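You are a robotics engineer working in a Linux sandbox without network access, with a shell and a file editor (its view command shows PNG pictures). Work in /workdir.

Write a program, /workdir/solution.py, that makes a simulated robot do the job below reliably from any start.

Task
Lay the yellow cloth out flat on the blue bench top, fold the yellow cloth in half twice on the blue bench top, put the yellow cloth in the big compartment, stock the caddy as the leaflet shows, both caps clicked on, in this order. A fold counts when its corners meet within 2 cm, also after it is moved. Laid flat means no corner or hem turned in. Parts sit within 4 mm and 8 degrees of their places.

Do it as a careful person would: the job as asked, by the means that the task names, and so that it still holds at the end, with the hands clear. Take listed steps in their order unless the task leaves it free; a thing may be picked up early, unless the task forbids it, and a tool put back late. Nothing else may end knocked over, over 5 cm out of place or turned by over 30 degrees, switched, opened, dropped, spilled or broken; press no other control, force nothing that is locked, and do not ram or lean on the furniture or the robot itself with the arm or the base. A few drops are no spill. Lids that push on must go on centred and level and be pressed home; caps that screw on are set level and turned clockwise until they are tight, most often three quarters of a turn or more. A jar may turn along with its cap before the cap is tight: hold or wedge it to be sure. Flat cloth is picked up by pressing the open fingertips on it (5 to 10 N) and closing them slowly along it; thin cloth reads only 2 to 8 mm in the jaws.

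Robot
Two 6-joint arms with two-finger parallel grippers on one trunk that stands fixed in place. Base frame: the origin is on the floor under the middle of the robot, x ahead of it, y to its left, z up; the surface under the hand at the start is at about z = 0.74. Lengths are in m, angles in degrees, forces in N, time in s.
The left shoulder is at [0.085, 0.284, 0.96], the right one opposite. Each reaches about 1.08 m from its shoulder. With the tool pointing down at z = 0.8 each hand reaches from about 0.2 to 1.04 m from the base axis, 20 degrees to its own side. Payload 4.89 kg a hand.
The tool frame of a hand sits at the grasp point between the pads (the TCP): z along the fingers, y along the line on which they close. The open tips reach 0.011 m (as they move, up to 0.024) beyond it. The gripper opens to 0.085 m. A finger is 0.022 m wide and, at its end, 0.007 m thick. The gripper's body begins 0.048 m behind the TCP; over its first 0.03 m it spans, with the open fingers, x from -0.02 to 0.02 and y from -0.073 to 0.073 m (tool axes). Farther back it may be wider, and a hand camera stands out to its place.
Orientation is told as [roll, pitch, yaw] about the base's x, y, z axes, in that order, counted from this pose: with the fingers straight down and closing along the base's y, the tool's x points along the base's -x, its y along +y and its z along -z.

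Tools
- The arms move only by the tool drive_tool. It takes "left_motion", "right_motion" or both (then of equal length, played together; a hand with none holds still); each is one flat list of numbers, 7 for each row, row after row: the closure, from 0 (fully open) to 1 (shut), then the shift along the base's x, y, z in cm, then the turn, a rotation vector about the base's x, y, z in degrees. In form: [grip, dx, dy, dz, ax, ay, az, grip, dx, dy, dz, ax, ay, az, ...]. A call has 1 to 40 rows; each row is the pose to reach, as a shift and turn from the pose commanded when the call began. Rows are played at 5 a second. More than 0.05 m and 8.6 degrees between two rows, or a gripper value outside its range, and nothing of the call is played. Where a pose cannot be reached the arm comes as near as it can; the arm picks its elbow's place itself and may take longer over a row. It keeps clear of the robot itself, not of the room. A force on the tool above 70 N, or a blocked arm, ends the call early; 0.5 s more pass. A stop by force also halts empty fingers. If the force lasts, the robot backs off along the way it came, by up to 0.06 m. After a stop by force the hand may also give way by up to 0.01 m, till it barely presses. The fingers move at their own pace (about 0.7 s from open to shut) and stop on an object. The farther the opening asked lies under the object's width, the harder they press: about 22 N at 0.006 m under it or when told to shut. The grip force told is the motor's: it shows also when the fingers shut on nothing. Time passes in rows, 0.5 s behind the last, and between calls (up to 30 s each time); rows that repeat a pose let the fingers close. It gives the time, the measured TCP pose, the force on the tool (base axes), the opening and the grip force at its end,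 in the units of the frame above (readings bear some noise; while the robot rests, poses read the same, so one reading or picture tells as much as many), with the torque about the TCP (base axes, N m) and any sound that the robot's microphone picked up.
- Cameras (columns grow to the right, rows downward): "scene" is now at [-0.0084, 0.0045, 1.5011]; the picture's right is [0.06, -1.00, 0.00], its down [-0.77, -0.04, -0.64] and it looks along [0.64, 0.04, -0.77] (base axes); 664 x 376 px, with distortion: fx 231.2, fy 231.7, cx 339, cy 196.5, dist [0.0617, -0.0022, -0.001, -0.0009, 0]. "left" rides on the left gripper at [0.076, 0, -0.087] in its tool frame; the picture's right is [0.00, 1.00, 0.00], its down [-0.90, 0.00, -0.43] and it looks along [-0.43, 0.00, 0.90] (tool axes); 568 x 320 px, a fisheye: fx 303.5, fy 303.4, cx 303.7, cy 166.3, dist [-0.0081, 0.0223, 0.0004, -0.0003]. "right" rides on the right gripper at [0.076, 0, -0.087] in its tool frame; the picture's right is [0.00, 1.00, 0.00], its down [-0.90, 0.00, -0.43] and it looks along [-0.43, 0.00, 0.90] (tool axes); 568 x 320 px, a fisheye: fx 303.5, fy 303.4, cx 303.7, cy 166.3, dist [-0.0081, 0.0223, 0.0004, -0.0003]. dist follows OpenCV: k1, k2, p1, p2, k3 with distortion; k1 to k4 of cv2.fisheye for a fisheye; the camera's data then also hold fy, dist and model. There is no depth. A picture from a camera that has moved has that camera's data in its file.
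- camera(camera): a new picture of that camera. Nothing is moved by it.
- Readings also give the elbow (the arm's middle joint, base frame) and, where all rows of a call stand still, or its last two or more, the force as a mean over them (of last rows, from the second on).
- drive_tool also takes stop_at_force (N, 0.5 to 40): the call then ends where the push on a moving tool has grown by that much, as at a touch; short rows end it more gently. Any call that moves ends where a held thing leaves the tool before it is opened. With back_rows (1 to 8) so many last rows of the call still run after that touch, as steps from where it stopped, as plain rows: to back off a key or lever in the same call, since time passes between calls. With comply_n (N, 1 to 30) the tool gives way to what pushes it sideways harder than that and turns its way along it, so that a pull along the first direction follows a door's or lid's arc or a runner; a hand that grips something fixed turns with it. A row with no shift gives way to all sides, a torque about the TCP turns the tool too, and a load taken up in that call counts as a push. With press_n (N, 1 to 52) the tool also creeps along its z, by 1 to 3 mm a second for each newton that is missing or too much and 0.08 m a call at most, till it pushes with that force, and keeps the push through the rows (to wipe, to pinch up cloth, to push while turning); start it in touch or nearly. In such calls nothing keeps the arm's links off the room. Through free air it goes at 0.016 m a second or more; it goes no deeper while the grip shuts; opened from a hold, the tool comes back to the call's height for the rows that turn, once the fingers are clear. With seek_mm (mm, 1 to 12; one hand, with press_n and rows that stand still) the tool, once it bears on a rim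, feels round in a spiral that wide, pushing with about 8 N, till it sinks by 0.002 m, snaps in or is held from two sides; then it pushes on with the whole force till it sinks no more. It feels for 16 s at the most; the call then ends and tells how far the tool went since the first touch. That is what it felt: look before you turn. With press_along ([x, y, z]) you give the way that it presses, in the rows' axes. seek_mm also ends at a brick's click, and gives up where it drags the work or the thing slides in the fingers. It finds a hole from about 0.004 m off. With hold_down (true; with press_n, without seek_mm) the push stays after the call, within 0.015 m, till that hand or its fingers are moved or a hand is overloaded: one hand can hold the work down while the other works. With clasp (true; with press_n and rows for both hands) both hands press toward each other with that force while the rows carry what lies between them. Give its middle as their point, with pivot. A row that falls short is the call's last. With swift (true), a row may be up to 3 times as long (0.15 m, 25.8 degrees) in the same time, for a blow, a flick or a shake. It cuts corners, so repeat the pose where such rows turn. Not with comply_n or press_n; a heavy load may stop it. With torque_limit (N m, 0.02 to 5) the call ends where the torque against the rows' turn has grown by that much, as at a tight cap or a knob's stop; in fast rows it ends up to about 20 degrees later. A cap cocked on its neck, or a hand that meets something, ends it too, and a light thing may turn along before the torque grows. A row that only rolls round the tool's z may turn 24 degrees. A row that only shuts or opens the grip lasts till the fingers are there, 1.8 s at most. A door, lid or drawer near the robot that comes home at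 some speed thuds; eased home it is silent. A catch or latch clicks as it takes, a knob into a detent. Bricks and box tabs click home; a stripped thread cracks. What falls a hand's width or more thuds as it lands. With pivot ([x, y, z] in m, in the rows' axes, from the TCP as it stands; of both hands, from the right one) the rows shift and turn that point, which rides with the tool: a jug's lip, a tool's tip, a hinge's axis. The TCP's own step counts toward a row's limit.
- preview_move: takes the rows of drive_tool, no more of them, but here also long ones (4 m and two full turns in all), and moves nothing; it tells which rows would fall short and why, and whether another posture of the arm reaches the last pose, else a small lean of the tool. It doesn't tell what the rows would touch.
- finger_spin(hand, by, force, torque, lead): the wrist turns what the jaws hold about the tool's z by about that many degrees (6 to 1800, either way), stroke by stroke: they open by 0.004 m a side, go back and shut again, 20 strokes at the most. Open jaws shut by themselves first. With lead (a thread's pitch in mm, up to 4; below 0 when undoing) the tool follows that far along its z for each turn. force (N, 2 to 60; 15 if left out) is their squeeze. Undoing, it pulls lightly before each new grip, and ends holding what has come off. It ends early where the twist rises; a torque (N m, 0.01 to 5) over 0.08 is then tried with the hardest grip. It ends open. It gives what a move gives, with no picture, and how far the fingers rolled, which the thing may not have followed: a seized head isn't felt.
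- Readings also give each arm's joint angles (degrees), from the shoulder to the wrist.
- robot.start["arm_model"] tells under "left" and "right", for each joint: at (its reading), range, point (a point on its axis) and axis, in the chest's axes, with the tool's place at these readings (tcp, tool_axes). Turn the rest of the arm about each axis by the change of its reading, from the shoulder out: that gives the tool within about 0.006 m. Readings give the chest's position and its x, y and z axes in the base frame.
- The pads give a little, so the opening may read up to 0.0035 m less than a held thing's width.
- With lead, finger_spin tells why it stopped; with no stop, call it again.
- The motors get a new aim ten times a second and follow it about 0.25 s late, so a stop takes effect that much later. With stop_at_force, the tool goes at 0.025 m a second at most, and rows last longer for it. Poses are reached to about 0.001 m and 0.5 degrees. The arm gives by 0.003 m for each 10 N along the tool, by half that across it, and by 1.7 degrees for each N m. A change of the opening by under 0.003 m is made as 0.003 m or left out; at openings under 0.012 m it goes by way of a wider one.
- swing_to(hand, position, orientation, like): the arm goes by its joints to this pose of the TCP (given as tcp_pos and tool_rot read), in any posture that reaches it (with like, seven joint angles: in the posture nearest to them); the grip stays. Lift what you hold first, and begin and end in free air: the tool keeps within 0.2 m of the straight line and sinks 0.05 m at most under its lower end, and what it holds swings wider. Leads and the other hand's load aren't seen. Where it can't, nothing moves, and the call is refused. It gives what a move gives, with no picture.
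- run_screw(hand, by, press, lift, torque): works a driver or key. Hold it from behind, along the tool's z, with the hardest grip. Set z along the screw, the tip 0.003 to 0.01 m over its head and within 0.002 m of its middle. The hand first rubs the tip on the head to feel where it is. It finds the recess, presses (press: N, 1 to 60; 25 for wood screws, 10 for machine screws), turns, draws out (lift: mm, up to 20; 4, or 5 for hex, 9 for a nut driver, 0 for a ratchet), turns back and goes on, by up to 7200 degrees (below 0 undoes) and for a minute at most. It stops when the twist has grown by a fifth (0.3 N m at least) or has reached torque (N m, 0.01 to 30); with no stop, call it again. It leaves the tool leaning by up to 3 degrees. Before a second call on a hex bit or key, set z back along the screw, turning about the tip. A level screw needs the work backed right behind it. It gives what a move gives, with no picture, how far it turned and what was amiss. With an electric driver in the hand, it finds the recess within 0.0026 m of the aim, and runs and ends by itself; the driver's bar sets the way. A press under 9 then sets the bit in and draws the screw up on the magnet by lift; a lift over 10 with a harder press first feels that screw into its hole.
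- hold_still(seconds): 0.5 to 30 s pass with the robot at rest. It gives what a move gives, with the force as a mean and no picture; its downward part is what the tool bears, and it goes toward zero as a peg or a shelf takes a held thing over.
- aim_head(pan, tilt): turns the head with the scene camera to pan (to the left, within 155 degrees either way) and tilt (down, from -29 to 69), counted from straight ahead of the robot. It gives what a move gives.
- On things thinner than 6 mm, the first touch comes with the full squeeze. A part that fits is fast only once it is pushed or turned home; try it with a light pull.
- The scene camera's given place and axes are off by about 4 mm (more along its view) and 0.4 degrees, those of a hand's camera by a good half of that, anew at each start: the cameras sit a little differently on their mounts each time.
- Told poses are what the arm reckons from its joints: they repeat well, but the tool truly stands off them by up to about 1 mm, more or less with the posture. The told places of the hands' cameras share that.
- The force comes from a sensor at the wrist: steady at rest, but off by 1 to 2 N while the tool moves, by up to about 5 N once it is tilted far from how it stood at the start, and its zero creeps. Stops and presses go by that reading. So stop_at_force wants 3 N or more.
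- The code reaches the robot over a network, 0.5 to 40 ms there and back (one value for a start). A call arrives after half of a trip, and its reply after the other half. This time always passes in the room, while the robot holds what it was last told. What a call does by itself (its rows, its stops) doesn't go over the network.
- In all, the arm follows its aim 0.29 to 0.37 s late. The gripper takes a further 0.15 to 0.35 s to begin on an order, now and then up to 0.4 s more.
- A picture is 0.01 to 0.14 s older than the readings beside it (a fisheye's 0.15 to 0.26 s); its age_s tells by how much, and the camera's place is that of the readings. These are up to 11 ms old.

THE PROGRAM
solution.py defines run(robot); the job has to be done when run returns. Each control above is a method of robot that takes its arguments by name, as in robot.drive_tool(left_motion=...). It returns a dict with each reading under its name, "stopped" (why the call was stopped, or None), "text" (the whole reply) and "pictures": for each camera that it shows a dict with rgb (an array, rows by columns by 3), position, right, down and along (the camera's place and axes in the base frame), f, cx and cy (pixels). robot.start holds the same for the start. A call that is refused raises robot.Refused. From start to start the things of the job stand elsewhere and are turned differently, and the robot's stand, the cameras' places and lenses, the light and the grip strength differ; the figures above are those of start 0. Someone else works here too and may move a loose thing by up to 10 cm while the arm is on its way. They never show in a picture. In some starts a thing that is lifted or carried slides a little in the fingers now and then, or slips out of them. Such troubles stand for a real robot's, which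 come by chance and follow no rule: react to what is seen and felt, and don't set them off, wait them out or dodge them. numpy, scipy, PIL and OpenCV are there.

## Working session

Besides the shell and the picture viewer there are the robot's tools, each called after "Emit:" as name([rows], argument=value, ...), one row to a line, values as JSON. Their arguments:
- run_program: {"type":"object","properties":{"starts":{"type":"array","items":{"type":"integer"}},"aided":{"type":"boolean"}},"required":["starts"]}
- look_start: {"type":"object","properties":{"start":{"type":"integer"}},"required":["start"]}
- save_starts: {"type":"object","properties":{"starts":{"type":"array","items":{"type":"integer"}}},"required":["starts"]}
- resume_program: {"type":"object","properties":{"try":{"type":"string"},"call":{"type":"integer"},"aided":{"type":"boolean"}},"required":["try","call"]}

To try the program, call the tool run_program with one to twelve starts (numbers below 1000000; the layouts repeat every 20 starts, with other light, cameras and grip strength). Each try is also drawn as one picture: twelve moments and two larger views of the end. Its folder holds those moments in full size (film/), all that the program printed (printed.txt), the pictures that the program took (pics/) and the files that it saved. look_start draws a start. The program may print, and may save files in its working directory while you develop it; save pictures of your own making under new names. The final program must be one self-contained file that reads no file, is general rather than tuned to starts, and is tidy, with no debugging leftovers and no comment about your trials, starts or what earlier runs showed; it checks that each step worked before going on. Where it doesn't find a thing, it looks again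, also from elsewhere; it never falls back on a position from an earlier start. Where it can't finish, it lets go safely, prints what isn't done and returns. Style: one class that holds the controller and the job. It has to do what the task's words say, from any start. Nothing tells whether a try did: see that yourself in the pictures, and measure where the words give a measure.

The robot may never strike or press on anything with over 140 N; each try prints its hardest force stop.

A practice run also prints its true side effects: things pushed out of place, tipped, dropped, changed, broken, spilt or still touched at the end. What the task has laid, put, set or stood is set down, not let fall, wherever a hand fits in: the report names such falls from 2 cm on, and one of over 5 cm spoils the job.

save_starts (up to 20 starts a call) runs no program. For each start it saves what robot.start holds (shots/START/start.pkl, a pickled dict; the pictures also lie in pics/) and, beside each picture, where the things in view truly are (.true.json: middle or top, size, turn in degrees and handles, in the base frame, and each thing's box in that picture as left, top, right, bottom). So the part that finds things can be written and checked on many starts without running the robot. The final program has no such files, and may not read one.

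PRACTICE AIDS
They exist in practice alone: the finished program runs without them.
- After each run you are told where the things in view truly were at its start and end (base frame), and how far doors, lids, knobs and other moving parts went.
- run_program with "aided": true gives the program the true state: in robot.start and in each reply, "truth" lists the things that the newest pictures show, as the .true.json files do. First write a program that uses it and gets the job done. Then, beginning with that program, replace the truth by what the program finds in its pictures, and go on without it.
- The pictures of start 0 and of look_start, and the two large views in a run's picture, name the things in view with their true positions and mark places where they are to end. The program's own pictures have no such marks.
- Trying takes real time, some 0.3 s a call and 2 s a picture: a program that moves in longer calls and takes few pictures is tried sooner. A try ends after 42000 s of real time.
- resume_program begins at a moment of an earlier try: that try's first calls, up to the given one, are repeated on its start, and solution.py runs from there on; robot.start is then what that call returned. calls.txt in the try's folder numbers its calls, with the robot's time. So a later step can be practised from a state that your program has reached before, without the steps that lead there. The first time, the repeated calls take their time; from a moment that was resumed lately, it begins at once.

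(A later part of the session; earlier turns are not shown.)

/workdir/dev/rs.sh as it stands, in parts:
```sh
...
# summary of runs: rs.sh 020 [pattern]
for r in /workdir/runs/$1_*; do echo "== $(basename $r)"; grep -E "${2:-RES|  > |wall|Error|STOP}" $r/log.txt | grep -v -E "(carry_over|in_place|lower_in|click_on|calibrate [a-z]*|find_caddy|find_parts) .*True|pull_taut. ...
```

```bash
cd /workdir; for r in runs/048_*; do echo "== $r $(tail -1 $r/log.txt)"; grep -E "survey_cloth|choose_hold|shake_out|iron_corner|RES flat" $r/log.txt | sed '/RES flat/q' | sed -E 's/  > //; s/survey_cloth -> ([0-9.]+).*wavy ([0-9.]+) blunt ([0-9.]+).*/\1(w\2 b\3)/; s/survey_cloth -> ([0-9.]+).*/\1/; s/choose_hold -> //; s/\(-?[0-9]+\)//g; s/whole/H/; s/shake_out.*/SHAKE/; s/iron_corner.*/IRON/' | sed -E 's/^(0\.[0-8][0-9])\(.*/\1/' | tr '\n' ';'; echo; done
```

```text
== runs/048_start100 wall 2585
#31 t61.6 view_cloth<survey_cloth R[0.6058 -0.2647 1.0065][0 26 -90] F[0.3 -0.5 -0.9] T[0.14 0.03 0.00] g85.2/0 ;#32 camera right view_cloth<survey_cloth;#33 t63.6 view_cloth<survey_cloth R[0.7001 -0.2558 0.9931][0 26 -90] F[-0.9 0.3 -1.0] T[0.04 -0.13 -0.07] g85.2/0 ;#34 camera right view_cloth<survey_cloth;0.19;c2+28 c0+27 near;#52 t124.4 view_cloth<survey_cloth L[0.4499 0.2879 1.0505][-0 0 0] F[-0.9 -0.5 -0.4] T[0.11 -0.13 -0.05] g85.2/0 R[0.4951 -0.2986 1.1286][0 25 -90] F[-0.1 0.3 -1.9] T[0.07 -0.02 -0.02] g84.8/0 ;#53 camera right view_cloth<survey_cloth;#54 t126.4 view_cloth<survey_cloth R[0.6083 -0.3002 1.1081][0 25 -90] F[-0.4 -0.4 -0.9] T[0.12 -0.07 -0.04] g84.8/0 ;#55 camera right view_cloth<survey_cloth;0.40;c2+27 c1+30 far;#69 t166.7 view_cloth<survey_cloth L[0.4499 0.2874 1.0504][-0 0 -0] F[-0.1 -0.2 -0.4] T[0.06 0.00 -0.03] g85.2/0 R[0.4954 -0.2981 1.1289][-0 25 -90] F[0.6 -0.3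 -1.0] T[0.10 0.08 0.01] g85.2/0 ;#70 camera right view_cloth<survey_cloth;#71 t169.3 view_cloth<survey_cloth R[0.6785 -0.2990 1.1216][-0 25 -90] F[-1.4 -0.4 -1.2] T[0.12 -0.18 -0.10] g85.2/0 ;#72 camera right view_cloth<survey_cloth;0.85;c1+43 c0+28 H near;#89 t206.8 view_cloth<survey_cloth L[0.4492 0.2884 1.0499][-1 0 -0] F[-0.2 -1.0 -0.6] T[0.15 -0.01 -0.03] g85.2/0 R[0.4948 -0.2992 1.1288][-0 25 -90] F[-0.4 0.1 -1.2] T[0.08 -0.07 -0.05] g85.2/0 ;#90 camera right view_cloth<survey_cloth;#91 t209.4 view_cloth<survey_cloth R[0.6187 -0.2876 1.1018][-0 25 -90] F[0.3 0.2 -0.4] T[0.01 0.02 -0.01] g85.2/0 ;#92 camera right view_cloth<survey_cloth;1.00(w4.4 b4.0);RES flat [297 421 297 296 412 288] z[2 3 5 4] open 0.99;
== runs/048_start101 wall 1737
#31 t60.9 view_cloth<survey_cloth R[0.5278 -0.3327 0.9682][0 25 -90] F[0.1 -1.4 1.5] T[0.10 0.07 0.05] g85.1/0 ;#32 camera right view_cloth<survey_cloth;#33 t62.9 view_cloth<survey_cloth R[0.6323 -0.3321 0.9675][0 25 -90] F[0.4 -2.1 0.5] T[0.23 0.11 0.05] g85.1/0 ;#34 camera right view_cloth<survey_cloth;0.20;c2+22 c0+46 near;#53 t122.5 view_cloth<survey_cloth L[0.4497 0.1401 1.0497][0 -0 0] F[-0.4 -0.2 -0.3] T[0.05 -0.08 -0.01] g84.8/0 R[0.4277 -0.4465 1.1295][-0 26 -90] F[0.6 -1.5 1.4] T[0.13 0.13 0.07] g85.1/0 ;#54 camera right view_cloth<survey_cloth;#55 t124.4 view_cloth<survey_cloth R[0.5422 -0.4506 1.1297][-0 26 -90] F[1.0 -0.7 1.9] T[-0.01 0.18 0.09] g85.1/0 ;#56 camera right view_cloth<survey_cloth;0.37;c2+27 c3+28 far;#70 t164.3 view_cloth<survey_cloth L[0.4492 0.1401 1.0505][0 -0 0] F[-0.1 -0.3 -0.8] T[0.06 -0.03 0.00] g84.8/0 R[0.4277 -0.4461 1.1292][0 26 -90] F[1.3 -1.3 0.6] T[0.15 0.22 0.12] g85.1/0 ;#71 camera right view_cloth<survey_cloth;#72 t166.8 view_cloth<survey_cloth R[0.5913 -0.4341 1.1089][0 26 -90] F[1.0 -1.4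 1.3] T[0.11 0.18 0.09] g85.1/0 ;#73 camera right view_cloth<survey_cloth;0.82;c1+31 c0+31 H near;#90 t206.3 view_cloth<survey_cloth L[0.4502 0.1398 1.0503][-0 0 0] F[-0.2 -0.2 0.0] T[0.02 -0.06 0.01] g85.1/0 R[0.4281 -0.4471 1.1287][-0 25 -90] F[0.2 -1.9 0.1] T[0.25 0.10 0.07] g84.8/0 ;#91 camera right view_cloth<survey_cloth;#92 t208.8 view_cloth<survey_cloth R[0.5517 -0.4392 1.1017][-0 25 -90] F[0.9 -2.5 1.3] T[0.26 0.18 0.09] g84.8/0 ;#93 camera right view_cloth<survey_cloth;0.95(w12.5 b3.3);c2+31 c3+35 H far;#110 t248.3 view_cloth<survey_cloth L[0.4498 0.1405 1.0506][0 0 0] F[-0.6 -0.5 -0.5] T[0.08 -0.10 0.02] g85.1/0 R[0.4274 -0.4457 1.1287][0 25 -90] F[1.3 -2.1 1.6] T[0.19 0.22 0.13] g85.1/0 ;#111 camera right view_cloth<survey_cloth;#112 t250.8 view_cloth<survey_cloth R[0.6124 -0.4413 1.0958][0 26 -90] F[1.1 -2.4 1.4] T[0.24 0.20 0.11] g85.1/0 ;#113 camera right view_cloth<survey_cloth;1.00(w2.4 b3.5);RES flat [293 418 296 295 415 294] z[3 1 7 1] open 1.00;
== runs/048_start102 wall 3068
#31 t66.5 view_cloth<survey_cloth R[0.6898 -0.2661 1.0320][0 26 -90] F[0.1 0.1 0.2] T[-0.04 0.03 0.03] g85.1/0 ;#32 camera right view_cloth<survey_cloth;#33 t68.4 view_cloth<survey_cloth R[0.7894 -0.2505 0.9863][0 25 -90] F[0.1 -0.3 0.0] T[0.00 0.02 0.02] g85.1/0 ;#34 camera right view_cloth<survey_cloth;0.20;c2+67 c1+14 far;#52 t122.6 view_cloth<survey_cloth L[0.4499 0.2399 1.0494][0 -0 0] F[0.3 0.5 0.2] T[-0.07 0.05 -0.01] g84.7/0 R[0.5485 -0.3470 1.1291][0 26 -89] F[1.0 -0.2 0.0] T[0.01 0.14 0.09] g85.1/0 ;#53 camera right view_cloth<survey_cloth;#54 t125.1 view_cloth<survey_cloth R[0.7095 -0.3580 1.0705][0 26 -90] F[-0.7 0.0 -0.1] T[-0.03 -0.09 -0.03] g85.1/0 ;#55 camera right view_cloth<survey_cloth;0.59;c1+17 c0+31 near;#69 t165.0 view_cloth<survey_cloth L[0.4498 0.2401 1.0496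][-0 -0 0] F[-0.2 0.3 -0.3] T[-0.05 -0.02 -0.01] g84.7/0 R[0.5482 -0.3463 1.1285][-0 26 -90] F[-0.4 -0.1 -0.2] T[-0.01 -0.04 -0.02] g85.1/0 ;#70 camera right view_cloth<survey_cloth;#71 t167.4 view_cloth<survey_cloth R[0.7070 -0.3421 1.0823][-0 26 -90] F[-0.2 0.6 -0.5] T[-0.08 0.00 0.02] g85.1/0 ;#72 camera right view_cloth<survey_cloth;0.72;c2+65 c1+28 H near;#89 t207.5 view_cloth<survey_cloth L[0.4489 0.2403 1.0499][0 -0 0] F[0.1 0.5 0.6] T[-0.07 0.00 -0.02] g85.1/0 R[0.5475 -0.3460 1.1279][-0 26 -90] F[-0.3 0.7 -0.2] T[-0.07 -0.03 0.00] g85.1/0 ;#90 camera right view_cloth<survey_cloth;#91 t209.4 view_cloth<survey_cloth R[0.6516 -0.3518 1.1145][-0 26 -90] F[-0.1 0.4 -0.1] T[-0.08 0.00 0.01] g85.1/0 ;#92 camera right view_cloth<survey_cloth;0.78;c3+22 c0+35 H far;#109 t247.9 view_cloth<survey_cloth L[0.4500 0.2393 1.0502][0 0 0] F[-0.3 0.2 0.3] T[-0.01 -0.06 -0.01] g85.1/0 R[0.5480 -0.3460 1.1295][0 25 -90] F[0.2 0.6 0.3] T[-0.11 0.03 0.01] g85.1/0 ;#110 camera right view_cloth<survey_cloth;#111 t250.4 view_cloth<survey_cloth R[0.7311 -0.3319 1.1087][0 25 -90] F[-0.4 0.4 -0.1] T[-0.08 -0.04 -0.01] g85.1/0 ;#112 camera right view_cloth<survey_cloth;1.00(w6.4 b9.0);#113 t254.2 IRON;#114 t255.8 iron<IRON;#115 t258.0 iron<IRON;#116 t259.5 iron<IRON;IRON;#117 t263.3 view_cloth<survey_cloth R[0.5767 -0.3312 1.1083][0 26 -90] F[-0.3 -0.1 0.3] T[-0.02 -0.03 0.00] g85.1/0 ;#118 camera right view_cloth<survey_cloth;#119 t265.8 view_cloth<survey_cloth R[0.7436 -0.3159 1.1019][0 26 -90] F[-0.2 -0.1 0.1] T[-0.02 -0.02 0.02] g85.1/0 ;#120 camera right view_cloth<survey_cloth;1.01(w2.9 b5.9);RES flat [293 416 289 291 412 297] z[6 1 1 1] open 0.99;
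== runs/048_start103 wall 4201
#31 t60.9 view_cloth<survey_cloth R[0.4688 -0.2546 1.0256][0 26 -90] F[-1.1 1.4 0.1] T[-0.18 -0.13 -0.06] g85.2/0 ;#32 camera right view_cloth<survey_cloth;#33 t63.4 view_cloth<survey_cloth R[0.5895 -0.2553 1.0384][0 25 -90] F[-0.7 0.6 0.5] T[-0.11 -0.10 -0.03] g85.2/0 ;#34 camera right view_cloth<survey_cloth;0.18;c2+34 c3+27 far;#52 t116.4 view_cloth<survey_cloth L[0.4501 0.2358 1.0500][0 -0 0] F[0.3 -0.7 0.0] T[0.12 0.05 0.00] g85.2/0 R[0.4153 -0.3496 1.1292][-0 25 -90] F[-0.7 1.0 0.5] T[-0.14 -0.09 -0.04] g84.7/0 ;#53 camera right view_cloth<survey_cloth;#54 t119.5 view_cloth<survey_cloth R[0.6311 -0.3628 1.0000][-0 25 -90] F[-1.0 1.5 0.3] T[-0.22 -0.12 -0.06] g84.7/0 ;#55 camera right view_cloth<survey_cloth;0.22;c3+32 c0+30 far;#71 t160.0 view_cloth<survey_cloth L[0.4504 0.2355 1.0499][0 0 -0] F[0.5 -0.7 -0.4] T[0.11 0.08 0.00] g84.7/0 R[0.4157 -0.3498 1.1295][0 25 -90] F[-1.0 0.1 -0.3] T[0.02 -0.14 -0.06] g85.2/0 ;#72 camera right view_cloth<survey_cloth;#73 t162.5 view_cloth<survey_cloth R[0.5703 -0.3357 1.0326][0 25 -90] F[-0.6 0.7 0.1] T[-0.10 -0.10 -0.03] g85.2/0 ;#74 camera right view_cloth<survey_cloth;0.37;c2+37 c1+31 near;#88 t204.3 view_cloth<survey_cloth L[0.4500 0.2354 1.0506][0 -0 0] F[-0.5 -0.4 -0.8] T[0.08 -0.06 -0.02] g84.7/0 R[0.4155 -0.3501 1.1299][-0 25 -90] F[-0.6 0.0 0.0] T[0.01 -0.07 -0.04] g85.2/0 ;#89 camera right view_cloth<survey_cloth;#90 t206.8 view_cloth<survey_cloth R[0.5439 -0.3542 1.1292][-0 25 -90] F[-0.7 0.4 0.8] T[-0.09 -0.09 -0.03] g85.2/0 ;#91 camera right view_cloth<survey_cloth;0.51;c3+33 c0+31 far;#105 t246.5 view_cloth<survey_cloth L[0.4500 0.2356 1.0501][0 -0 0] F[-0.1 0.0 -0.8] T[0.02 -0.02 0.01] g84.7/0 R[0.4158 -0.3503 1.1287][-0 25 -90] F[0.2 1.1 0.9] T[-0.18 0.03 0.01] g85.2/0 ;#106 camera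 right view_cloth<survey_cloth;#107 t249.0 view_cloth<survey_cloth R[0.5682 -0.3495 1.0703][-0 25 -90] F[-0.6 0.5 0.8] T[-0.10 -0.08 -0.02] g85.2/0 ;#108 camera right view_cloth<survey_cloth;0.59;c3+34 c2+27 near;#122 t290.1 view_cloth<survey_cloth L[0.4503 0.2360 1.0493][0 0 0] F[0.1 -0.1 0.0] T[0.03 0.01 -0.01] g84.7/0 R[0.4161 -0.3504 1.1287][0 26 -90] F[0.1 0.3 0.4] T[-0.06 0.02 0.01] g85.2/0 ;#123 camera right view_cloth<survey_cloth;#124 t292.6 view_cloth<survey_cloth R[0.5663 -0.3327 1.0638][0 26 -90] F[-0.2 -0.3 -0.2] T[0.06 -0.04 -0.01] g85.2/0 ;#125 camera right view_cloth<survey_cloth;0.79;c0+37 c1+27 H far;#142 t333.2 view_cloth<survey_cloth L[0.4502 0.2361 1.0504][0 -0 0] F[0.5 -0.6 -0.9] T[0.09 0.07 0.00] g84.7/0 R[0.4154 -0.3502 1.1287][0 25 -90] F[-1.5 0.0 0.4] T[-0.02 -0.19 -0.09] g85.2/0 ;#143 camera right view_cloth<survey_cloth;#144 t335.7 view_cloth<survey_cloth R[0.5936 -0.3299 1.1283][0 25 -90] F[-0.6 0.2 0.4] T[-0.05 -0.08 -0.03] g85.2/0 ;#145 camera right view_cloth<survey_cloth;0.96(w6.2 b8.5);c3+33 c2+33 H near;#162 t377.1 view_cloth<survey_cloth L[0.4490 0.2365 1.0491][-0 -0 -0] F[-0.4 -0.4 -0.3] T[0.06 -0.06 -0.01] g85.2/0 R[0.4156 -0.3503 1.1289][0 26 -90] F[-1.0 0.3 0.7] T[-0.08 -0.13 -0.07] g85.2/0 ;#163 camera right view_cloth<survey_cloth;#164 t379.6 view_cloth<survey_cloth R[0.5423 -0.3414 1.0965][-0 26 -90] F[-1.3 0.8 0.3] T[-0.13 -0.16 -0.07] g85.2/0 ;#165 camera right view_cloth<survey_cloth;0.96(w8.2 b6.1);c0+34 c1+31 H far;#182 t418.9 view_cloth<survey_cloth L[0.4501 0.2360 1.0499][0 0 -0] F[-0.1 -0.3 -0.4] T[0.06 -0.01 -0.01] g85.2/0 R[0.4161 -0.3503 1.1286][0 25 -90] F[-0.1 0.2 0.9] T[-0.07 -0.01 -0.01] g85.2/0 ;#183 camera right view_cloth<survey_cloth;#184 t421.4 view_cloth<survey_cloth R[0.5981 -0.3450 1.1027][0 25 -90] F[0.0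 0.3 0.6] T[-0.07 0.01 0.00] g85.2/0 ;#185 camera right view_cloth<survey_cloth;0.99(w7.9 b17.2);#186 t427.1 IRON;#187 t428.7 iron<IRON;#188 t431.0 iron<IRON;#189 t432.3 iron<IRON;IRON;#190 t437.3 view_cloth<survey_cloth R[0.4460 -0.3451 1.1027][-0 25 -90] F[-0.3 0.2 0.6] T[-0.05 -0.03 -0.02] g85.2/0 ;#191 camera right view_cloth<survey_cloth;#192 t439.8 view_cloth<survey_cloth R[0.6216 -0.3688 1.1022][-0 25 -90] F[-1.5 0.1 0.8] T[-0.06 -0.19 -0.08] g85.2/0 ;#193 camera right view_cloth<survey_cloth;0.99(w6.7 b15.0);c0+34 c3+28 H near;#210 t480.3 view_cloth<survey_cloth L[0.4504 0.2362 1.0499][0 0 0] F[-0.1 -0.2 -0.6] T[0.03 -0.01 -0.01] g85.2/0 R[0.4165 -0.3511 1.1290][0 26 -90] F[-0.1 0.0 0.0] T[0.00 -0.03 -0.02] g85.2/0 ;#211 camera right view_cloth<survey_cloth;#212 t482.8 view_cloth<survey_cloth R[0.5433 -0.3485 1.1083][0 26 -90] F[-0.6 -0.1 0.8] T[-0.05 -0.08 -0.04] g85.2/0 ;#213 camera right view_cloth<survey_cloth;0.98(w7.6 b9.7);#214 t486.5 IRON;#215 t488.2 iron<IRON;#216 t490.4 iron<IRON;#217 t491.9 iron<IRON;IRON;#218 t495.8 view_cloth<survey_cloth R[0.3888 -0.3473 1.1088][0 26 -90] F[-0.7 1.0 0.2] T[-0.13 -0.08 -0.06] g85.2/0 ;#219 camera right view_cloth<survey_cloth;#220 t498.3 view_cloth<survey_cloth R[0.5617 -0.3328 1.1147][0 25 -90] F[-0.6 -0.1 0.1] T[-0.01 -0.08 -0.05] g85.2/0 ;#221 camera right view_cloth<survey_cloth;1.00(w1.9 b6.2);RES flat [293 415 291 295 413 292] z[3 1 4 1] open 1.00;
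== runs/048_start92 wall 1995
#31 t60.2 view_cloth<survey_cloth R[0.5096 -0.3784 1.0063][0 25 -90] F[-0.2 -1.0 -0.2] T[0.12 -0.04 0.01] g85.2/0 ;#32 camera right view_cloth<survey_cloth;#33 t62.1 view_cloth<survey_cloth R[0.6154 -0.3729 0.9999][0 25 -90] F[-0.8 -0.9 -0.3] T[0.12 -0.10 -0.03] g85.2/0 ;#34 camera right view_cloth<survey_cloth;0.24;c2+24 c0+28 near;#53 t121.5 view_cloth<survey_cloth L[0.4496 0.0873 1.0501][0 0 -0] F[-0.1 -0.8 0.7] T[0.10 -0.01 0.00] g85.2/0 R[0.5073 -0.4992 1.1292][0 25 -90] F[-0.5 -1.2 0.1] T[0.11 -0.08 -0.01] g84.8/0 ;#54 camera right view_cloth<survey_cloth;#55 t123.3 view_cloth<survey_cloth R[0.6217 -0.5010 1.1291][-0 25 -90] F[-1.0 -1.1 0.0] T[0.12 -0.14 -0.05] g84.8/0 ;#56 camera right view_cloth<survey_cloth;0.42;c2+31 c1+26 far;#70 t159.8 view_cloth<survey_cloth L[0.4493 0.0877 1.0502][0 -0 -0] F[0.1 -0.6 0.3] T[0.09 0.03 0.02] g85.2/0 R[0.5076 -0.4983 1.1287][-0 25 -90] F[-0.8 -1.0 -0.5] T[0.12 -0.12 0.00] g84.8/0 ;#71 camera right view_cloth<survey_cloth;#72 t162.2 view_cloth<survey_cloth R[0.6818 -0.5204 1.1286][-0 25 -90] F[-0.9 -0.8 -0.4] T[0.13 -0.14 -0.02] g84.8/0 ;#73 camera right view_cloth<survey_cloth;0.46;c2+33 c0+94 near;#87 t199.1 view_cloth<survey_cloth L[0.4493 0.0874 1.0501][-0 0 -0] F[0.0 -0.3 0.3] T[0.03 0.01 0.00] g84.8/0 R[0.5080 -0.4989 1.1286][0 25 -90] F[-0.7 -0.9 -0.5] T[0.14 -0.10 -0.01] g85.2/0 ;#88 camera right view_cloth<survey_cloth;#89 t201.5 view_cloth<survey_cloth R[0.6321 -0.5109 1.1284][0 25 -90] F[-0.9 -0.8 0.0] T[0.09 -0.13 -0.02] g85.2/0 ;#90 camera right view_cloth<survey_cloth;0.42;c2+34 c3+16 far;#104 t241.8 view_cloth<survey_cloth L[0.4504 0.0877 1.0495][-0 -0 0] F[-0.7 -0.7 -0.2] T[0.11 -0.09 -0.02] g85.2/0 R[0.5077 -0.4988 1.1288][-0 25 -90] F[-0.6 -0.8 -0.2] T[0.09 -0.09 0.00] g84.8/0 ;#105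 camera right view_cloth<survey_cloth;#106 t244.2 view_cloth<survey_cloth R[0.6611 -0.4934 1.0958][-0 25 -90] F[-0.7 -0.6 -0.1] T[0.05 -0.09 -0.02] g84.8/0 ;#107 camera right view_cloth<survey_cloth;0.78;c1+22 c0+31 H near;#124 t281.0 view_cloth<survey_cloth L[0.4491 0.0880 1.0499][0 -0 -0] F[-0.1 -0.8 0.1] T[0.13 -0.01 -0.01] g84.8/0 R[0.5079 -0.4984 1.1282][0 25 -90] F[-0.5 -0.6 -0.1] T[0.07 -0.09 0.00] g85.2/0 ;#125 camera right view_cloth<survey_cloth;#126 t283.4 view_cloth<survey_cloth R[0.6320 -0.4807 1.1012][0 25 -90] F[-0.4 -0.7 0.2] T[0.07 -0.08 0.00] g85.2/0 ;#127 camera right view_cloth<survey_cloth;0.99(w3.7 b5.6);RES flat [291 419 289 284 398 292] z[1 18 9 1] open 0.98;
== runs/048_start93 wall 3142
#31 t62.2 view_cloth<survey_cloth R[0.6221 -0.2170 0.9808][0 26 -90] F[-0.3 0.2 0.9] T[-0.06 -0.01 -0.01] g85.3/0 ;#32 camera right view_cloth<survey_cloth;#33 t64.2 view_cloth<survey_cloth R[0.7174 -0.2062 0.9867][-0 25 -90] F[-0.6 -0.5 0.2] T[0.06 -0.05 -0.03] g85.3/0 ;#34 camera right view_cloth<survey_cloth;0.21;c0+35 c1+59 near;#52 t118.5 view_cloth<survey_cloth L[0.4499 0.2398 1.0496][-0 -0 -0] F[0.6 -1.5 -0.4] T[0.19 0.07 0.01] g84.7/0 R[0.5000 -0.3461 1.1285][-0 25 -90] F[-0.2 -0.7 0.6] T[0.07 0.00 -0.01] g85.3/0  hardest press of base, trunk or arm so far: 39 N stops so far: 1;#53 camera right view_cloth<survey_cloth;#54 t121.1 view_cloth<survey_cloth R[0.5996 -0.3299 1.0512][0 25 -90] F[-0.3 -1.1 1.5] T[0.06 -0.03 -0.01] g85.3/0  hardest press of base, trunk or arm so far: 39 N stops so far: 1;#55 camera right view_cloth<survey_cloth;0.42;c1+32 c2+29 far;#74 t176.1 view_cloth<survey_cloth L[0.4500 0.2396 1.0506][0 -0 -0] F[-0.2 -1.3 -0.4] T[0.18 -0.05 0.00] g85.3/0 R[0.5000 -0.3462 1.1289][0 26 -90] F[0.0 -1.2 0.7] T[0.15 0.02 0.00] g85.3/0  hardest press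 of base, trunk or arm so far: 39 N stops so far: 1;#75 camera right view_cloth<survey_cloth;#76 t178.7 view_cloth<survey_cloth R[0.6640 -0.3184 1.1289][0 26 -90] F[-1.0 -1.1 0.4] T[0.14 -0.10 -0.06] g85.3/0  hardest press of base, trunk or arm so far: 39 N stops so far: 1;#77 camera right view_cloth<survey_cloth;0.83;c3+33 c2+37 H near;#94 t217.6 view_cloth<survey_cloth L[0.4489 0.2403 1.0498][-0 0 -0] F[-0.3 -0.3 -0.7] T[0.03 -0.07 -0.02] g85.3/0 R[0.5000 -0.3468 1.1286][-0 25 -90] F[-0.2 -1.6 -0.2] T[0.24 0.01 -0.02] g85.3/0  hardest press of base, trunk or arm so far: 39 N stops so far: 1;#95 camera right view_cloth<survey_cloth;#96 t220.2 view_cloth<survey_cloth R[0.6320 -0.3414 1.1026][-0 25 -90] F[-0.2 -1.1 0.0] T[0.15 -0.01 -0.01] g85.3/0  hardest press of base, trunk or arm so far: 39 N stops so far: 1;#97 camera right view_cloth<survey_cloth;0.99(w3.0 b5.4);c0+32 c1+31 H far;#114 t260.7 view_cloth<survey_cloth L[0.4495 0.2401 1.0495][0 0 0] F[-0.2 -0.3 -0.2] T[0.01 -0.03 -0.01] g84.7/0 R[0.4994 -0.3463 1.1285][0 25 -90] F[0.3 -1.1 0.4] T[0.14 0.07 0.02] g85.3/0  hardest press of base, trunk or arm so far: 39 N stops so far: 1;#115 camera right view_cloth<survey_cloth;#116 t263.3 view_cloth<survey_cloth R[0.6815 -0.3641 1.1282][0 25 -90] F[-0.8 -1.5 0.1] T[0.20 -0.08 -0.04] g85.3/0  hardest press of base, trunk or arm so far: 39 N stops so far: 1;#117 camera right view_cloth<survey_cloth;0.99(w3.5 b6.2);c3+35 c2+32 H near;#134 t300.9 view_cloth<survey_cloth L[0.4487 0.2396 1.0498][0 0 -0] F[0.2 -1.4 -1.0] T[0.15 0.00 0.00] g84.7/0 R[0.4997 -0.3467 1.1289][-0 25 -90] F[-0.3 -1.7 -0.1] T[0.24 0.00 -0.02] g85.3/0  hardest press of base, trunk or arm so far: 39 N stops so far: 1;#135 camera right view_cloth<survey_cloth;#136 t303.5 view_cloth<survey_cloth R[0.6254 -0.3415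 1.1021][-0 25 -90] F[-0.9 -1.2 1.0] T[0.12 -0.10 -0.05] g85.3/0  hardest press of base, trunk or arm so far: 39 N stops so far: 1;#137 camera right view_cloth<survey_cloth;1.01(w2.3 b3.9);RES flat [292 419 293 298 415 296] z[1 1 5 1] open 1.00;
< truncated lines 14-15 >
...;#168 t371.6 view_cloth<survey_cloth R[0.6306 -0.4598 1.1091][-0 26 -90] F[0.3 -0.4 0.7] T[0.02 0.06 0.02] g84.8/0 ;#169 camera right view_cloth<survey_cloth;0.98(w2.4 b4.7);c2+29 c1+37 H near;#186 t411.5 view_cloth<survey_cloth L[0.4497 0.1356 1.0501][0 -0 0] F[0.2 -0.7 -0.3] T[0.11 0.04 -0.01] g85.3/0 R[0.4993 -0.4506 1.1292][0 26 -90] F[1.0 -0.6 1.3] T[0.00 0.16 0.06] g84.8/0 ;#187 camera right view_cloth<survey_cloth;#188 t414.0 view_cloth<survey_cloth R[0.6386 -0.4672 1.1215][0 26 -90] F[0.4 -0.2 1.2] T[0.00 0.05 0.03] g84.8/0 ;#189 camera right view_cloth<survey_cloth;0.95(w5.4 b6.0);c3+19 c0+31 H far;#206 t453.0 view_cloth<survey_cloth L[0.4495 0.1351 1.0506][-0 0 -0] F[0.5 0.0 0.1] T[0.02 0.06 -0.01] g85.3/0 R[0.5003 -0.4508 1.1291][0 26 -90] F[1.2 -0.6 1.2] T[0.02 0.17 0.05] g85.3/0 ;#207 camera right view_cloth<survey_cloth;#208 t455.5 view_cloth<survey_cloth R[0.6807 -0.4377 1.0956][0 26 -90] F[0.5 -0.4 1.2] T[-0.02 0.06 0.03] g85.3/0 ;#209 camera right view_cloth<survey_cloth;0.98(w2.7 b7.0);c2+26 c1+33 H near;#226 t492.7 view_cloth<survey_cloth L[0.4496 0.1368 1.0486][-0 0 -0] F[1.0 -0.3 0.7] T[0.07 0.13 -0.01] g85.3/0 R[0.4995 -0.4502 1.1277][-0 25 -90] F[0.7 0.0 0.9] T[-0.03 0.13 0.02] g84.8/0 ;#227 camera right view_cloth<survey_cloth;#228 t495.2 view_cloth<survey_cloth R[0.6270 -0.4491 1.1012][-0 25 -90] F[-0.2 -0.3 0.7] T[0.00 -0.01 -0.01] g84.8/0 ;#229 camera right view_cloth<survey_cloth;0.95(w4.3 b4.6);c3+18 c0+32 H far;#246 t534.2 view_cloth<survey_cloth L[0.4505 0.1368 1.0489][0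 0 0] F[0.8 0.0 0.3] T[0.01 0.12 -0.02] g85.3/0 R[0.5002 -0.4508 1.1279][0 25 -90] F[1.2 -1.0 0.7] T[0.10 0.18 0.08] g84.8/0 ;#247 camera right view_cloth<survey_cloth;#248 t536.8 view_cloth<survey_cloth R[0.6811 -0.4379 1.0950][0 25 -90] F[0.5 -0.8 1.1] T[0.05 0.07 0.00] g84.8/0 ;#249 camera right view_cloth<survey_cloth;0.98(w5.0 b5.5);c2+27 c1+31 H near;#266 t574.3 view_cloth<survey_cloth L[0.4497 0.1360 1.0499][-0 -0 0] F[0.4 -0.5 -0.7] T[0.10 0.06 -0.02] g85.3/0 R[0.4994 -0.4503 1.1287][-0 25 -90] F[0.8 0.0 0.8] T[-0.04 0.12 0.03] g85.3/0 ;#267 camera right view_cloth<survey_cloth;#268 t576.8 view_cloth<survey_cloth R[0.6420 -0.4684 1.1284][-0 25 -90] F[0.8 -0.2 0.6] T[0.02 0.13 0.05] g85.3/0 ;#269 camera right view_cloth<survey_cloth;0.95(w5.0 b6.6);c3+21 c0+32 H far;
== runs/048_start95 wall 2285
#31 t61.7 view_cloth<survey_cloth R[0.6049 -0.3045 1.0508][-0 26 -90] F[0.0 0.2 -0.1] T[-0.03 -0.01 0.02] g85.3/0 ;#32 camera right view_cloth<survey_cloth;#33 t63.6 view_cloth<survey_cloth R[0.7112 -0.3004 1.0256][-0 26 -90] F[0.2 -0.5 -0.3] T[0.07 0.00 0.05] g85.3/0 ;#34 camera right view_cloth<survey_cloth;0.23;c2+32 c0+61 near;#52 t118.5 view_cloth<survey_cloth L[0.4494 0.1877 1.0500][0 0 0] F[0.2 -0.1 0.2] T[-0.01 0.03 -0.01] g85.3/0 R[0.5477 -0.3986 1.1287][-0 26 -90] F[0.6 -0.3 -0.4] T[0.05 0.07 0.08] g84.8/0 ;#53 camera right view_cloth<survey_cloth;#54 t120.4 view_cloth<survey_cloth R[0.6523 -0.4088 1.1019][-0 26 -90] F[0.0 -0.6 -0.3] T[0.08 -0.01 0.03] g84.8/0 ;#55 camera right view_cloth<survey_cloth;0.37;c2+30 c3+29 far;#69 t157.1 view_cloth<survey_cloth L[0.4496 0.1883 1.0497][0 0 0] F[-0.2 0.0 0.3] T[-0.02 -0.02 0.00] g85.3/0 R[0.5480 -0.3982 1.1290][-0 25 -90] F[0.7 -0.5 -0.6] T[0.10 0.07 0.06] g85.3/0 ;#70 camera right view_cloth<survey_cloth;#71 t159.6 view_cloth<survey_cloth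 R[0.6958 -0.3875 1.0765][-0 25 -90] F[0.4 -0.2 -0.2] T[0.02 0.04 0.05] g85.3/0 ;#72 camera right view_cloth<survey_cloth;0.77;c0+35 c3+34 H near;#89 t197.3 view_cloth<survey_cloth L[0.4494 0.1876 1.0501][0 0 -0] F[0.1 0.0 -0.2] T[-0.01 0.01 0.00] g85.3/0 R[0.5474 -0.3980 1.1292][-0 25 -90] F[0.3 -0.3 -0.5] T[0.05 0.02 0.05] g84.8/0 ;#90 camera right view_cloth<survey_cloth;#91 t199.8 view_cloth<survey_cloth R[0.6788 -0.4000 1.1088][-0 25 -90] F[-0.1 -0.6 -0.4] T[0.08 -0.01 0.01] g84.8/0 ;#92 camera right view_cloth<survey_cloth;0.98(w3.8 b3.4);c1+34 c2+34 H far;#109 t240.0 view_cloth<survey_cloth L[0.4520 0.1862 1.0499][-0 0 -0] F[0.1 0.0 0.1] T[-0.01 0.00 -0.01] g84.8/0 R[0.5479 -0.3980 1.1289][0 25 -90] F[0.4 -0.9 -0.3] T[0.12 0.04 0.06] g84.8/0 ;#110 camera right view_cloth<survey_cloth;#111 t242.5 view_cloth<survey_cloth R[0.7354 -0.3927 1.1019][0 25 -90] F[-0.2 -0.6 -0.5] T[0.09 -0.02 0.02] g85.3/0 ;#112 camera right view_cloth<survey_cloth;1.00(w3.9 b3.9);RES flat [294 417 296 290 414 295] z[1 1 5 1] open 0.99;
== runs/048_start96 wall 1365
#31 t62.5 view_cloth<survey_cloth R[0.4986 -0.1063 0.9866][0 25 -90] F[1.1 0.5 0.1] T[-0.07 0.15 0.06] g85.2/0 ;#32 camera right view_cloth<survey_cloth;#33 t64.5 view_cloth<survey_cloth R[0.6014 -0.1108 0.9870][0 25 -90] F[0.3 0.4 -0.2] T[-0.04 0.03 0.01] g85.2/0 ;#34 camera right view_cloth<survey_cloth;0.21;c2+29 c3+29 far;#53 t126.9 view_cloth<survey_cloth L[0.4495 0.3074 1.0495][-0 0 -0] F[0.4 -0.1 -0.4] T[0.02 0.06 0.00] g85.2/0 R[0.4484 -0.2778 1.1285][-0 26 -90] F[0.9 0.2 -0.3] T[0.01 0.11 0.03] g84.8/0 ;#54 camera right view_cloth<survey_cloth;#55 t129.4 view_cloth<survey_cloth R[0.6171 -0.2683 1.1287][-0 26 -90] F[0.8 0.1 -0.3] T[0.00 0.09 0.02] g84.8/0 ;#56 camera right view_cloth<survey_cloth;0.88;c1+44 c0+27 H near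;#73 t171.3 view_cloth<survey_cloth L[0.4499 0.3082 1.0504][-0 -0 -0] F[0.1 -0.1 0.0] T[0.00 0.04 0.00] g85.2/0 R[0.4487 -0.2781 1.1285][0 26 -90] F[0.6 0.5 -0.3] T[-0.06 0.07 0.01] g85.2/0 ;#74 camera right view_cloth<survey_cloth;#75 t173.9 view_cloth<survey_cloth R[0.5725 -0.2606 1.1018][0 26 -90] F[0.4 0.2 -0.1] T[-0.04 0.05 0.01] g85.2/0 ;#76 camera right view_cloth<survey_cloth;1.00(w8.3 b11.4);#77 t179.5 IRON;#78 t181.2 iron<IRON;#79 t183.5 iron<IRON;#80 t185.0 iron<IRON;IRON;#81 t190.1 view_cloth<survey_cloth R[0.4196 -0.2610 1.1021][0 26 -90] F[0.7 0.4 -0.2] T[-0.05 0.10 0.02] g85.2/0 ;#82 camera right view_cloth<survey_cloth;#83 t192.6 view_cloth<survey_cloth R[0.5547 -0.2418 1.1083][0 26 -90] F[1.1 0.2 -0.3] T[-0.02 0.14 0.04] g85.2/0 ;#84 camera right view_cloth<survey_cloth;1.00(w9.7 b11.9);c2+30 c3+33 H far;#101 t237.8 view_cloth<survey_cloth L[0.4500 0.3081 1.0497][0 -0 -0] F[-0.1 0.0 0.3] T[0.00 0.00 0.01] g85.2/0 R[0.4476 -0.2778 1.1279][0 25 -90] F[1.2 0.5 0.0] T[-0.06 0.15 0.05] g84.8/0 ;#102 camera right view_cloth<survey_cloth;#103 t240.4 view_cloth<survey_cloth R[0.6425 -0.2824 1.1206][0 25 -90] F[0.4 0.2 0.3] T[-0.06 0.05 0.01] g84.8/0 ;#104 camera right view_cloth<survey_cloth;1.01(w2.3 b4.7);RES flat [293 414 291 291 411 291] z[1 6 2 1] open 0.99;
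== runs/048_start97 wall 3179
#31 t62.8 view_cloth<survey_cloth R[0.3992 -0.2688 1.0446][0 25 -90] F[-1.0 -2.0 1.5] T[0.22 -0.19 -0.01] g85.1/0 ;#32 camera right view_cloth<survey_cloth;#33 t65.3 view_cloth<survey_cloth R[0.5216 -0.2735 1.0382][0 25 -90] F[-1.6 -2.1 1.0] T[0.28 -0.28 -0.05] g85.1/0 ;#34 camera right view_cloth<survey_cloth;0.24;c2+32 c3+29 far;#53 t129.2 view_cloth<survey_cloth L[0.4496 0.2356 1.0503][-0 0 0] F[-0.3 -0.3 1.2] T[0.04 -0.05 0.01] g84.8/0 R[0.4034 -0.3499 1.1283][-0 26 -90] F[-0.7 -2.2 1.2] T[0.23 -0.16 0.00] g85.1/0 ;#54 camera right view_cloth<survey_cloth;#55 t131.6 view_cloth<survey_cloth R[0.5613 -0.3486 1.1024][-0 26 -90] F[-1.1 -2.1 1.3] T[0.23 -0.19 -0.01] g85.1/0 ;#56 camera right view_cloth<survey_cloth;0.82;c1+32 c0+32 H near;#73 t169.4 view_cloth<survey_cloth L[0.4495 0.2370 1.0504][-0 0 0] F[0.2 0.0 1.0] T[-0.01 0.03 0.02] g85.1/0 R[0.4034 -0.3510 1.1285][0 25 -90] F[-1.1 -2.0 1.1] T[0.23 -0.21 -0.02] g85.1/0 ;#74 camera right view_cloth<survey_cloth;#75 t171.8 view_cloth<survey_cloth R[0.5264 -0.3442 1.1079][0 25 -90] F[-1.5 -2.1 1.6] T[0.23 -0.27 -0.04] g85.1/0 ;#76 camera right view_cloth<survey_cloth;0.99(w1.6 b10.7);#77 t177.4 IRON;#78 t179.0 iron<IRON;#79 t181.3 iron<IRON;#80 t182.6 iron<IRON;IRON;#81 t187.6 view_cloth<survey_cloth R[0.3720 -0.3438 1.1085][0 25 -90] F[-1.9 -1.9 1.2] T[0.22 -0.31 -0.08] g85.1/0 ;#82 camera right view_cloth<survey_cloth;#83 t190.1 view_cloth<survey_cloth R[0.5058 -0.3246 1.1084][0 25 -90] F[-1.8 -2.0 1.4] T[0.22 -0.28 -0.09] g85.1/0 ;#84 camera right view_cloth<survey_cloth;1.00(w3.9 b11.3);c2+35 c3+35 H far;#101 t229.5 view_cloth<survey_cloth L[0.4500 0.2363 1.0497][-0 0 -0] F[0.4 -0.1 0.8] T[0.01 0.05 0.02] g85.1/0 R[0.4044 -0.3506 1.1289][0 25 -90] F[-1.0 -2.1 1.5] T[0.22 -0.17 -0.01] g85.1/0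 ;#102 camera right view_cloth<survey_cloth;#103 t232.0 view_cloth<survey_cloth R[0.5867 -0.3507 1.1085][0 25 -90] F[-1.5 -2.6 1.6] T[0.27 -0.25 -0.05] g85.1/0 ;#104 camera right view_cloth<survey_cloth;1.00(w2.6 b6.1);RES flat [291 414 290 291 410 293] z[1 4 4 1] open 0.99;
== runs/048_start98 wall 3841
#31 t60.7 view_cloth<survey_cloth R[0.5984 -0.2748 0.9876][0 26 -90] F[-0.1 0.7 1.2] T[-0.12 0.00 0.00] g85.3/0 ;#32 camera right view_cloth<survey_cloth;#33 t62.6 view_cloth<survey_cloth R[0.7112 -0.2735 0.9746][0 25 -90] F[-0.3 0.8 1.1] T[-0.16 -0.04 -0.02] g85.3/0 ;#34 camera right view_cloth<survey_cloth;0.19;c2+33 c0+29 near;#53 t129.6 view_cloth<survey_cloth L[0.4501 0.2407 1.0503][0 0 0] F[0.1 -0.2 0.0] T[0.04 -0.01 0.01] g85.3/0 R[0.4839 -0.3457 1.1292][1 25 -90] F[-0.2 1.3 1.1] T[-0.22 -0.03 -0.02] g84.8/0 ;#54 camera right view_cloth<survey_cloth;#55 t131.5 view_cloth<survey_cloth R[0.5902 -0.3541 1.1289][0 25 -90] F[-0.1 1.3 1.2] T[-0.24 -0.03 -0.01] g84.8/0 ;#56 camera right view_cloth<survey_cloth;0.41;c3+31 c0+31 far;#71 t169.6 view_cloth<survey_cloth L[0.4502 0.2402 1.0498][0 -0 0] F[-0.1 0.1 0.7] T[-0.03 -0.04 0.01] g84.8/0 R[0.4838 -0.3461 1.1286][-0 25 -90] F[-0.1 1.4 1.1] T[-0.22 -0.01 0.00] g85.3/0 ;#72 camera right view_cloth<survey_cloth;#73 t172.1 view_cloth<survey_cloth R[0.6435 -0.3448 1.1024][-0 25 -90] F[-0.7 1.5 1.3] T[-0.28 -0.11 -0.05] g85.3/0 ;#74 camera right view_cloth<survey_cloth;0.58;c2+30 c1+35 near;#88 t208.9 view_cloth<survey_cloth L[0.4506 0.2394 1.0498][0 0 -0] F[0.1 -0.3 0.4] T[0.04 0.00 0.01] g84.8/0 R[0.4836 -0.3458 1.1291][-0 25 -90] F[-0.1 1.6 0.9] T[-0.23 -0.03 -0.04] g85.3/0 ;#89 camera right view_cloth<survey_cloth;#90 t211.4 view_cloth<survey_cloth R[0.6540 -0.3461 1.0895][-0 25 -90] F[-0.5 1.3 0.7] T[-0.18 -0.07 -0.04] g85.3/0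 ;#91 camera right view_cloth<survey_cloth;0.67;c0+33 c1+41 far;#105 t253.1 view_cloth<survey_cloth L[0.4498 0.2397 1.0501][0 -0 -0] F[0.0 -0.4 0.3] T[0.05 -0.02 0.01] g85.3/0 R[0.4842 -0.3469 1.1291][0 25 -90] F[-0.3 2.0 0.9] T[-0.31 -0.05 -0.03] g85.3/0 ;#106 camera right view_cloth<survey_cloth;#107 t255.6 view_cloth<survey_cloth R[0.6678 -0.3698 1.1285][0 25 -90] F[0.1 0.6 1.1] T[-0.12 0.00 0.00] g85.3/0 ;#108 camera right view_cloth<survey_cloth;0.65;c0+9 c3+29 near;#122 t295.4 view_cloth<survey_cloth L[0.4491 0.2398 1.0503][0 0 -0] F[0.0 -0.2 0.5] T[0.02 -0.02 0.01] g84.8/0 R[0.4840 -0.3464 1.1288][0 25 -90] F[0.5 1.5 0.9] T[-0.22 0.05 0.00] g85.3/0 ;#123 camera right view_cloth<survey_cloth;#124 t297.9 view_cloth<survey_cloth R[0.6372 -0.3207 1.1221][0 25 -90] F[0.3 0.6 1.2] T[-0.14 0.00 0.02] g85.3/0 ;#125 camera right view_cloth<survey_cloth;0.66;c2+31 c3+32 far;#139 t342.9 view_cloth<survey_cloth L[0.4503 0.2403 1.0498][0 -0 0] F[-0.2 -0.3 0.8] T[0.05 -0.04 0.01] g84.8/0 R[0.4835 -0.3458 1.1287][0 26 -89] F[-0.1 1.0 1.0] T[-0.18 -0.01 -0.03] g84.8/0 ;#140 camera right view_cloth<survey_cloth;#141 t345.4 view_cloth<survey_cloth R[0.6362 -0.3538 1.1277][0 26 -89] F[-0.7 0.0 0.5] T[-0.02 -0.10 -0.08] g84.8/0 ;#142 camera right view_cloth<survey_cloth;0.91(w7.6 b14.2);c1+29 c0+20 H near;#164 t392.6 view_cloth<survey_cloth L[0.4497 0.2405 1.0492][0 -0 0] F[0.0 -0.2 0.5] T[0.03 -0.03 0.00] g85.3/0 R[0.4846 -0.3468 1.1286][-1 25 -90] F[-1.1 1.5 0.6] T[-0.23 -0.16 -0.08] g85.3/0 ;#165 camera right view_cloth<survey_cloth;#166 t395.1 view_cloth<survey_cloth R[0.6101 -0.3408 1.1022][-1 25 -90] F[-0.4 0.8 1.1] T[-0.15 -0.08 -0.03] g85.3/0 ;#167 camera right view_cloth<survey_cloth;1.00(w1.5 b6.3);RES flat [296 417 290 295 409 288] z[11 4 6 4] open 0.98;
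== runs/048_start99 wall 2426
#31 t61.3 view_cloth<survey_cloth R[0.4985 -0.2456 1.0380][-0 26 -90] F[0.4 1.4 -0.6] T[-0.19 0.05 0.05] g85.2/0 ;#32 camera right view_cloth<survey_cloth;#33 t63.3 view_cloth<survey_cloth R[0.6176 -0.2496 1.0383][-0 26 -90] F[0.3 1.6 -1.2] T[-0.18 0.03 0.05] g85.2/0 ;#34 camera right view_cloth<survey_cloth;0.26;c2+30 c3+30 far;#53 t129.4 view_cloth<survey_cloth L[0.4495 0.2878 1.0495][0 0 -0] F[0.9 -0.4 -1.1] T[0.06 0.13 -0.01] g85.2/0 R[0.4436 -0.2987 1.1290][0 25 -90] F[1.1 0.9 -0.6] T[-0.08 0.11 0.08] g85.2/0 ;#54 camera right view_cloth<survey_cloth;#55 t132.0 view_cloth<survey_cloth R[0.6003 -0.2955 1.1091][0 25 -90] F[0.4 1.1 -0.6] T[-0.16 0.04 0.05] g85.2/0 ;#56 camera right view_cloth<survey_cloth;0.79;c1+26 c0+33 H near;#73 t170.1 view_cloth<survey_cloth L[0.4499 0.2874 1.0505][0 0 -0] F[0.0 -0.6 -0.7] T[0.10 -0.01 -0.01] g84.7/0 R[0.4441 -0.2985 1.1283][-0 26 -90] F[0.4 0.6 -0.9] T[-0.06 0.03 0.04] g84.7/0 ;#74 camera right view_cloth<survey_cloth;#75 t172.7 view_cloth<survey_cloth R[0.5628 -0.2935 1.0955][-0 26 -90] F[0.8 1.2 -1.1] T[-0.12 0.07 0.08] g84.7/0 ;#76 camera right view_cloth<survey_cloth;1.00(w2.1 b2.0);RES flat [298 419 295 295 416 293] z[3 1 1 1] open 0.99;
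```

```bash
cd /workdir; S=125 python3 dev/sv.py 048 13
```

```text
(no output)
```

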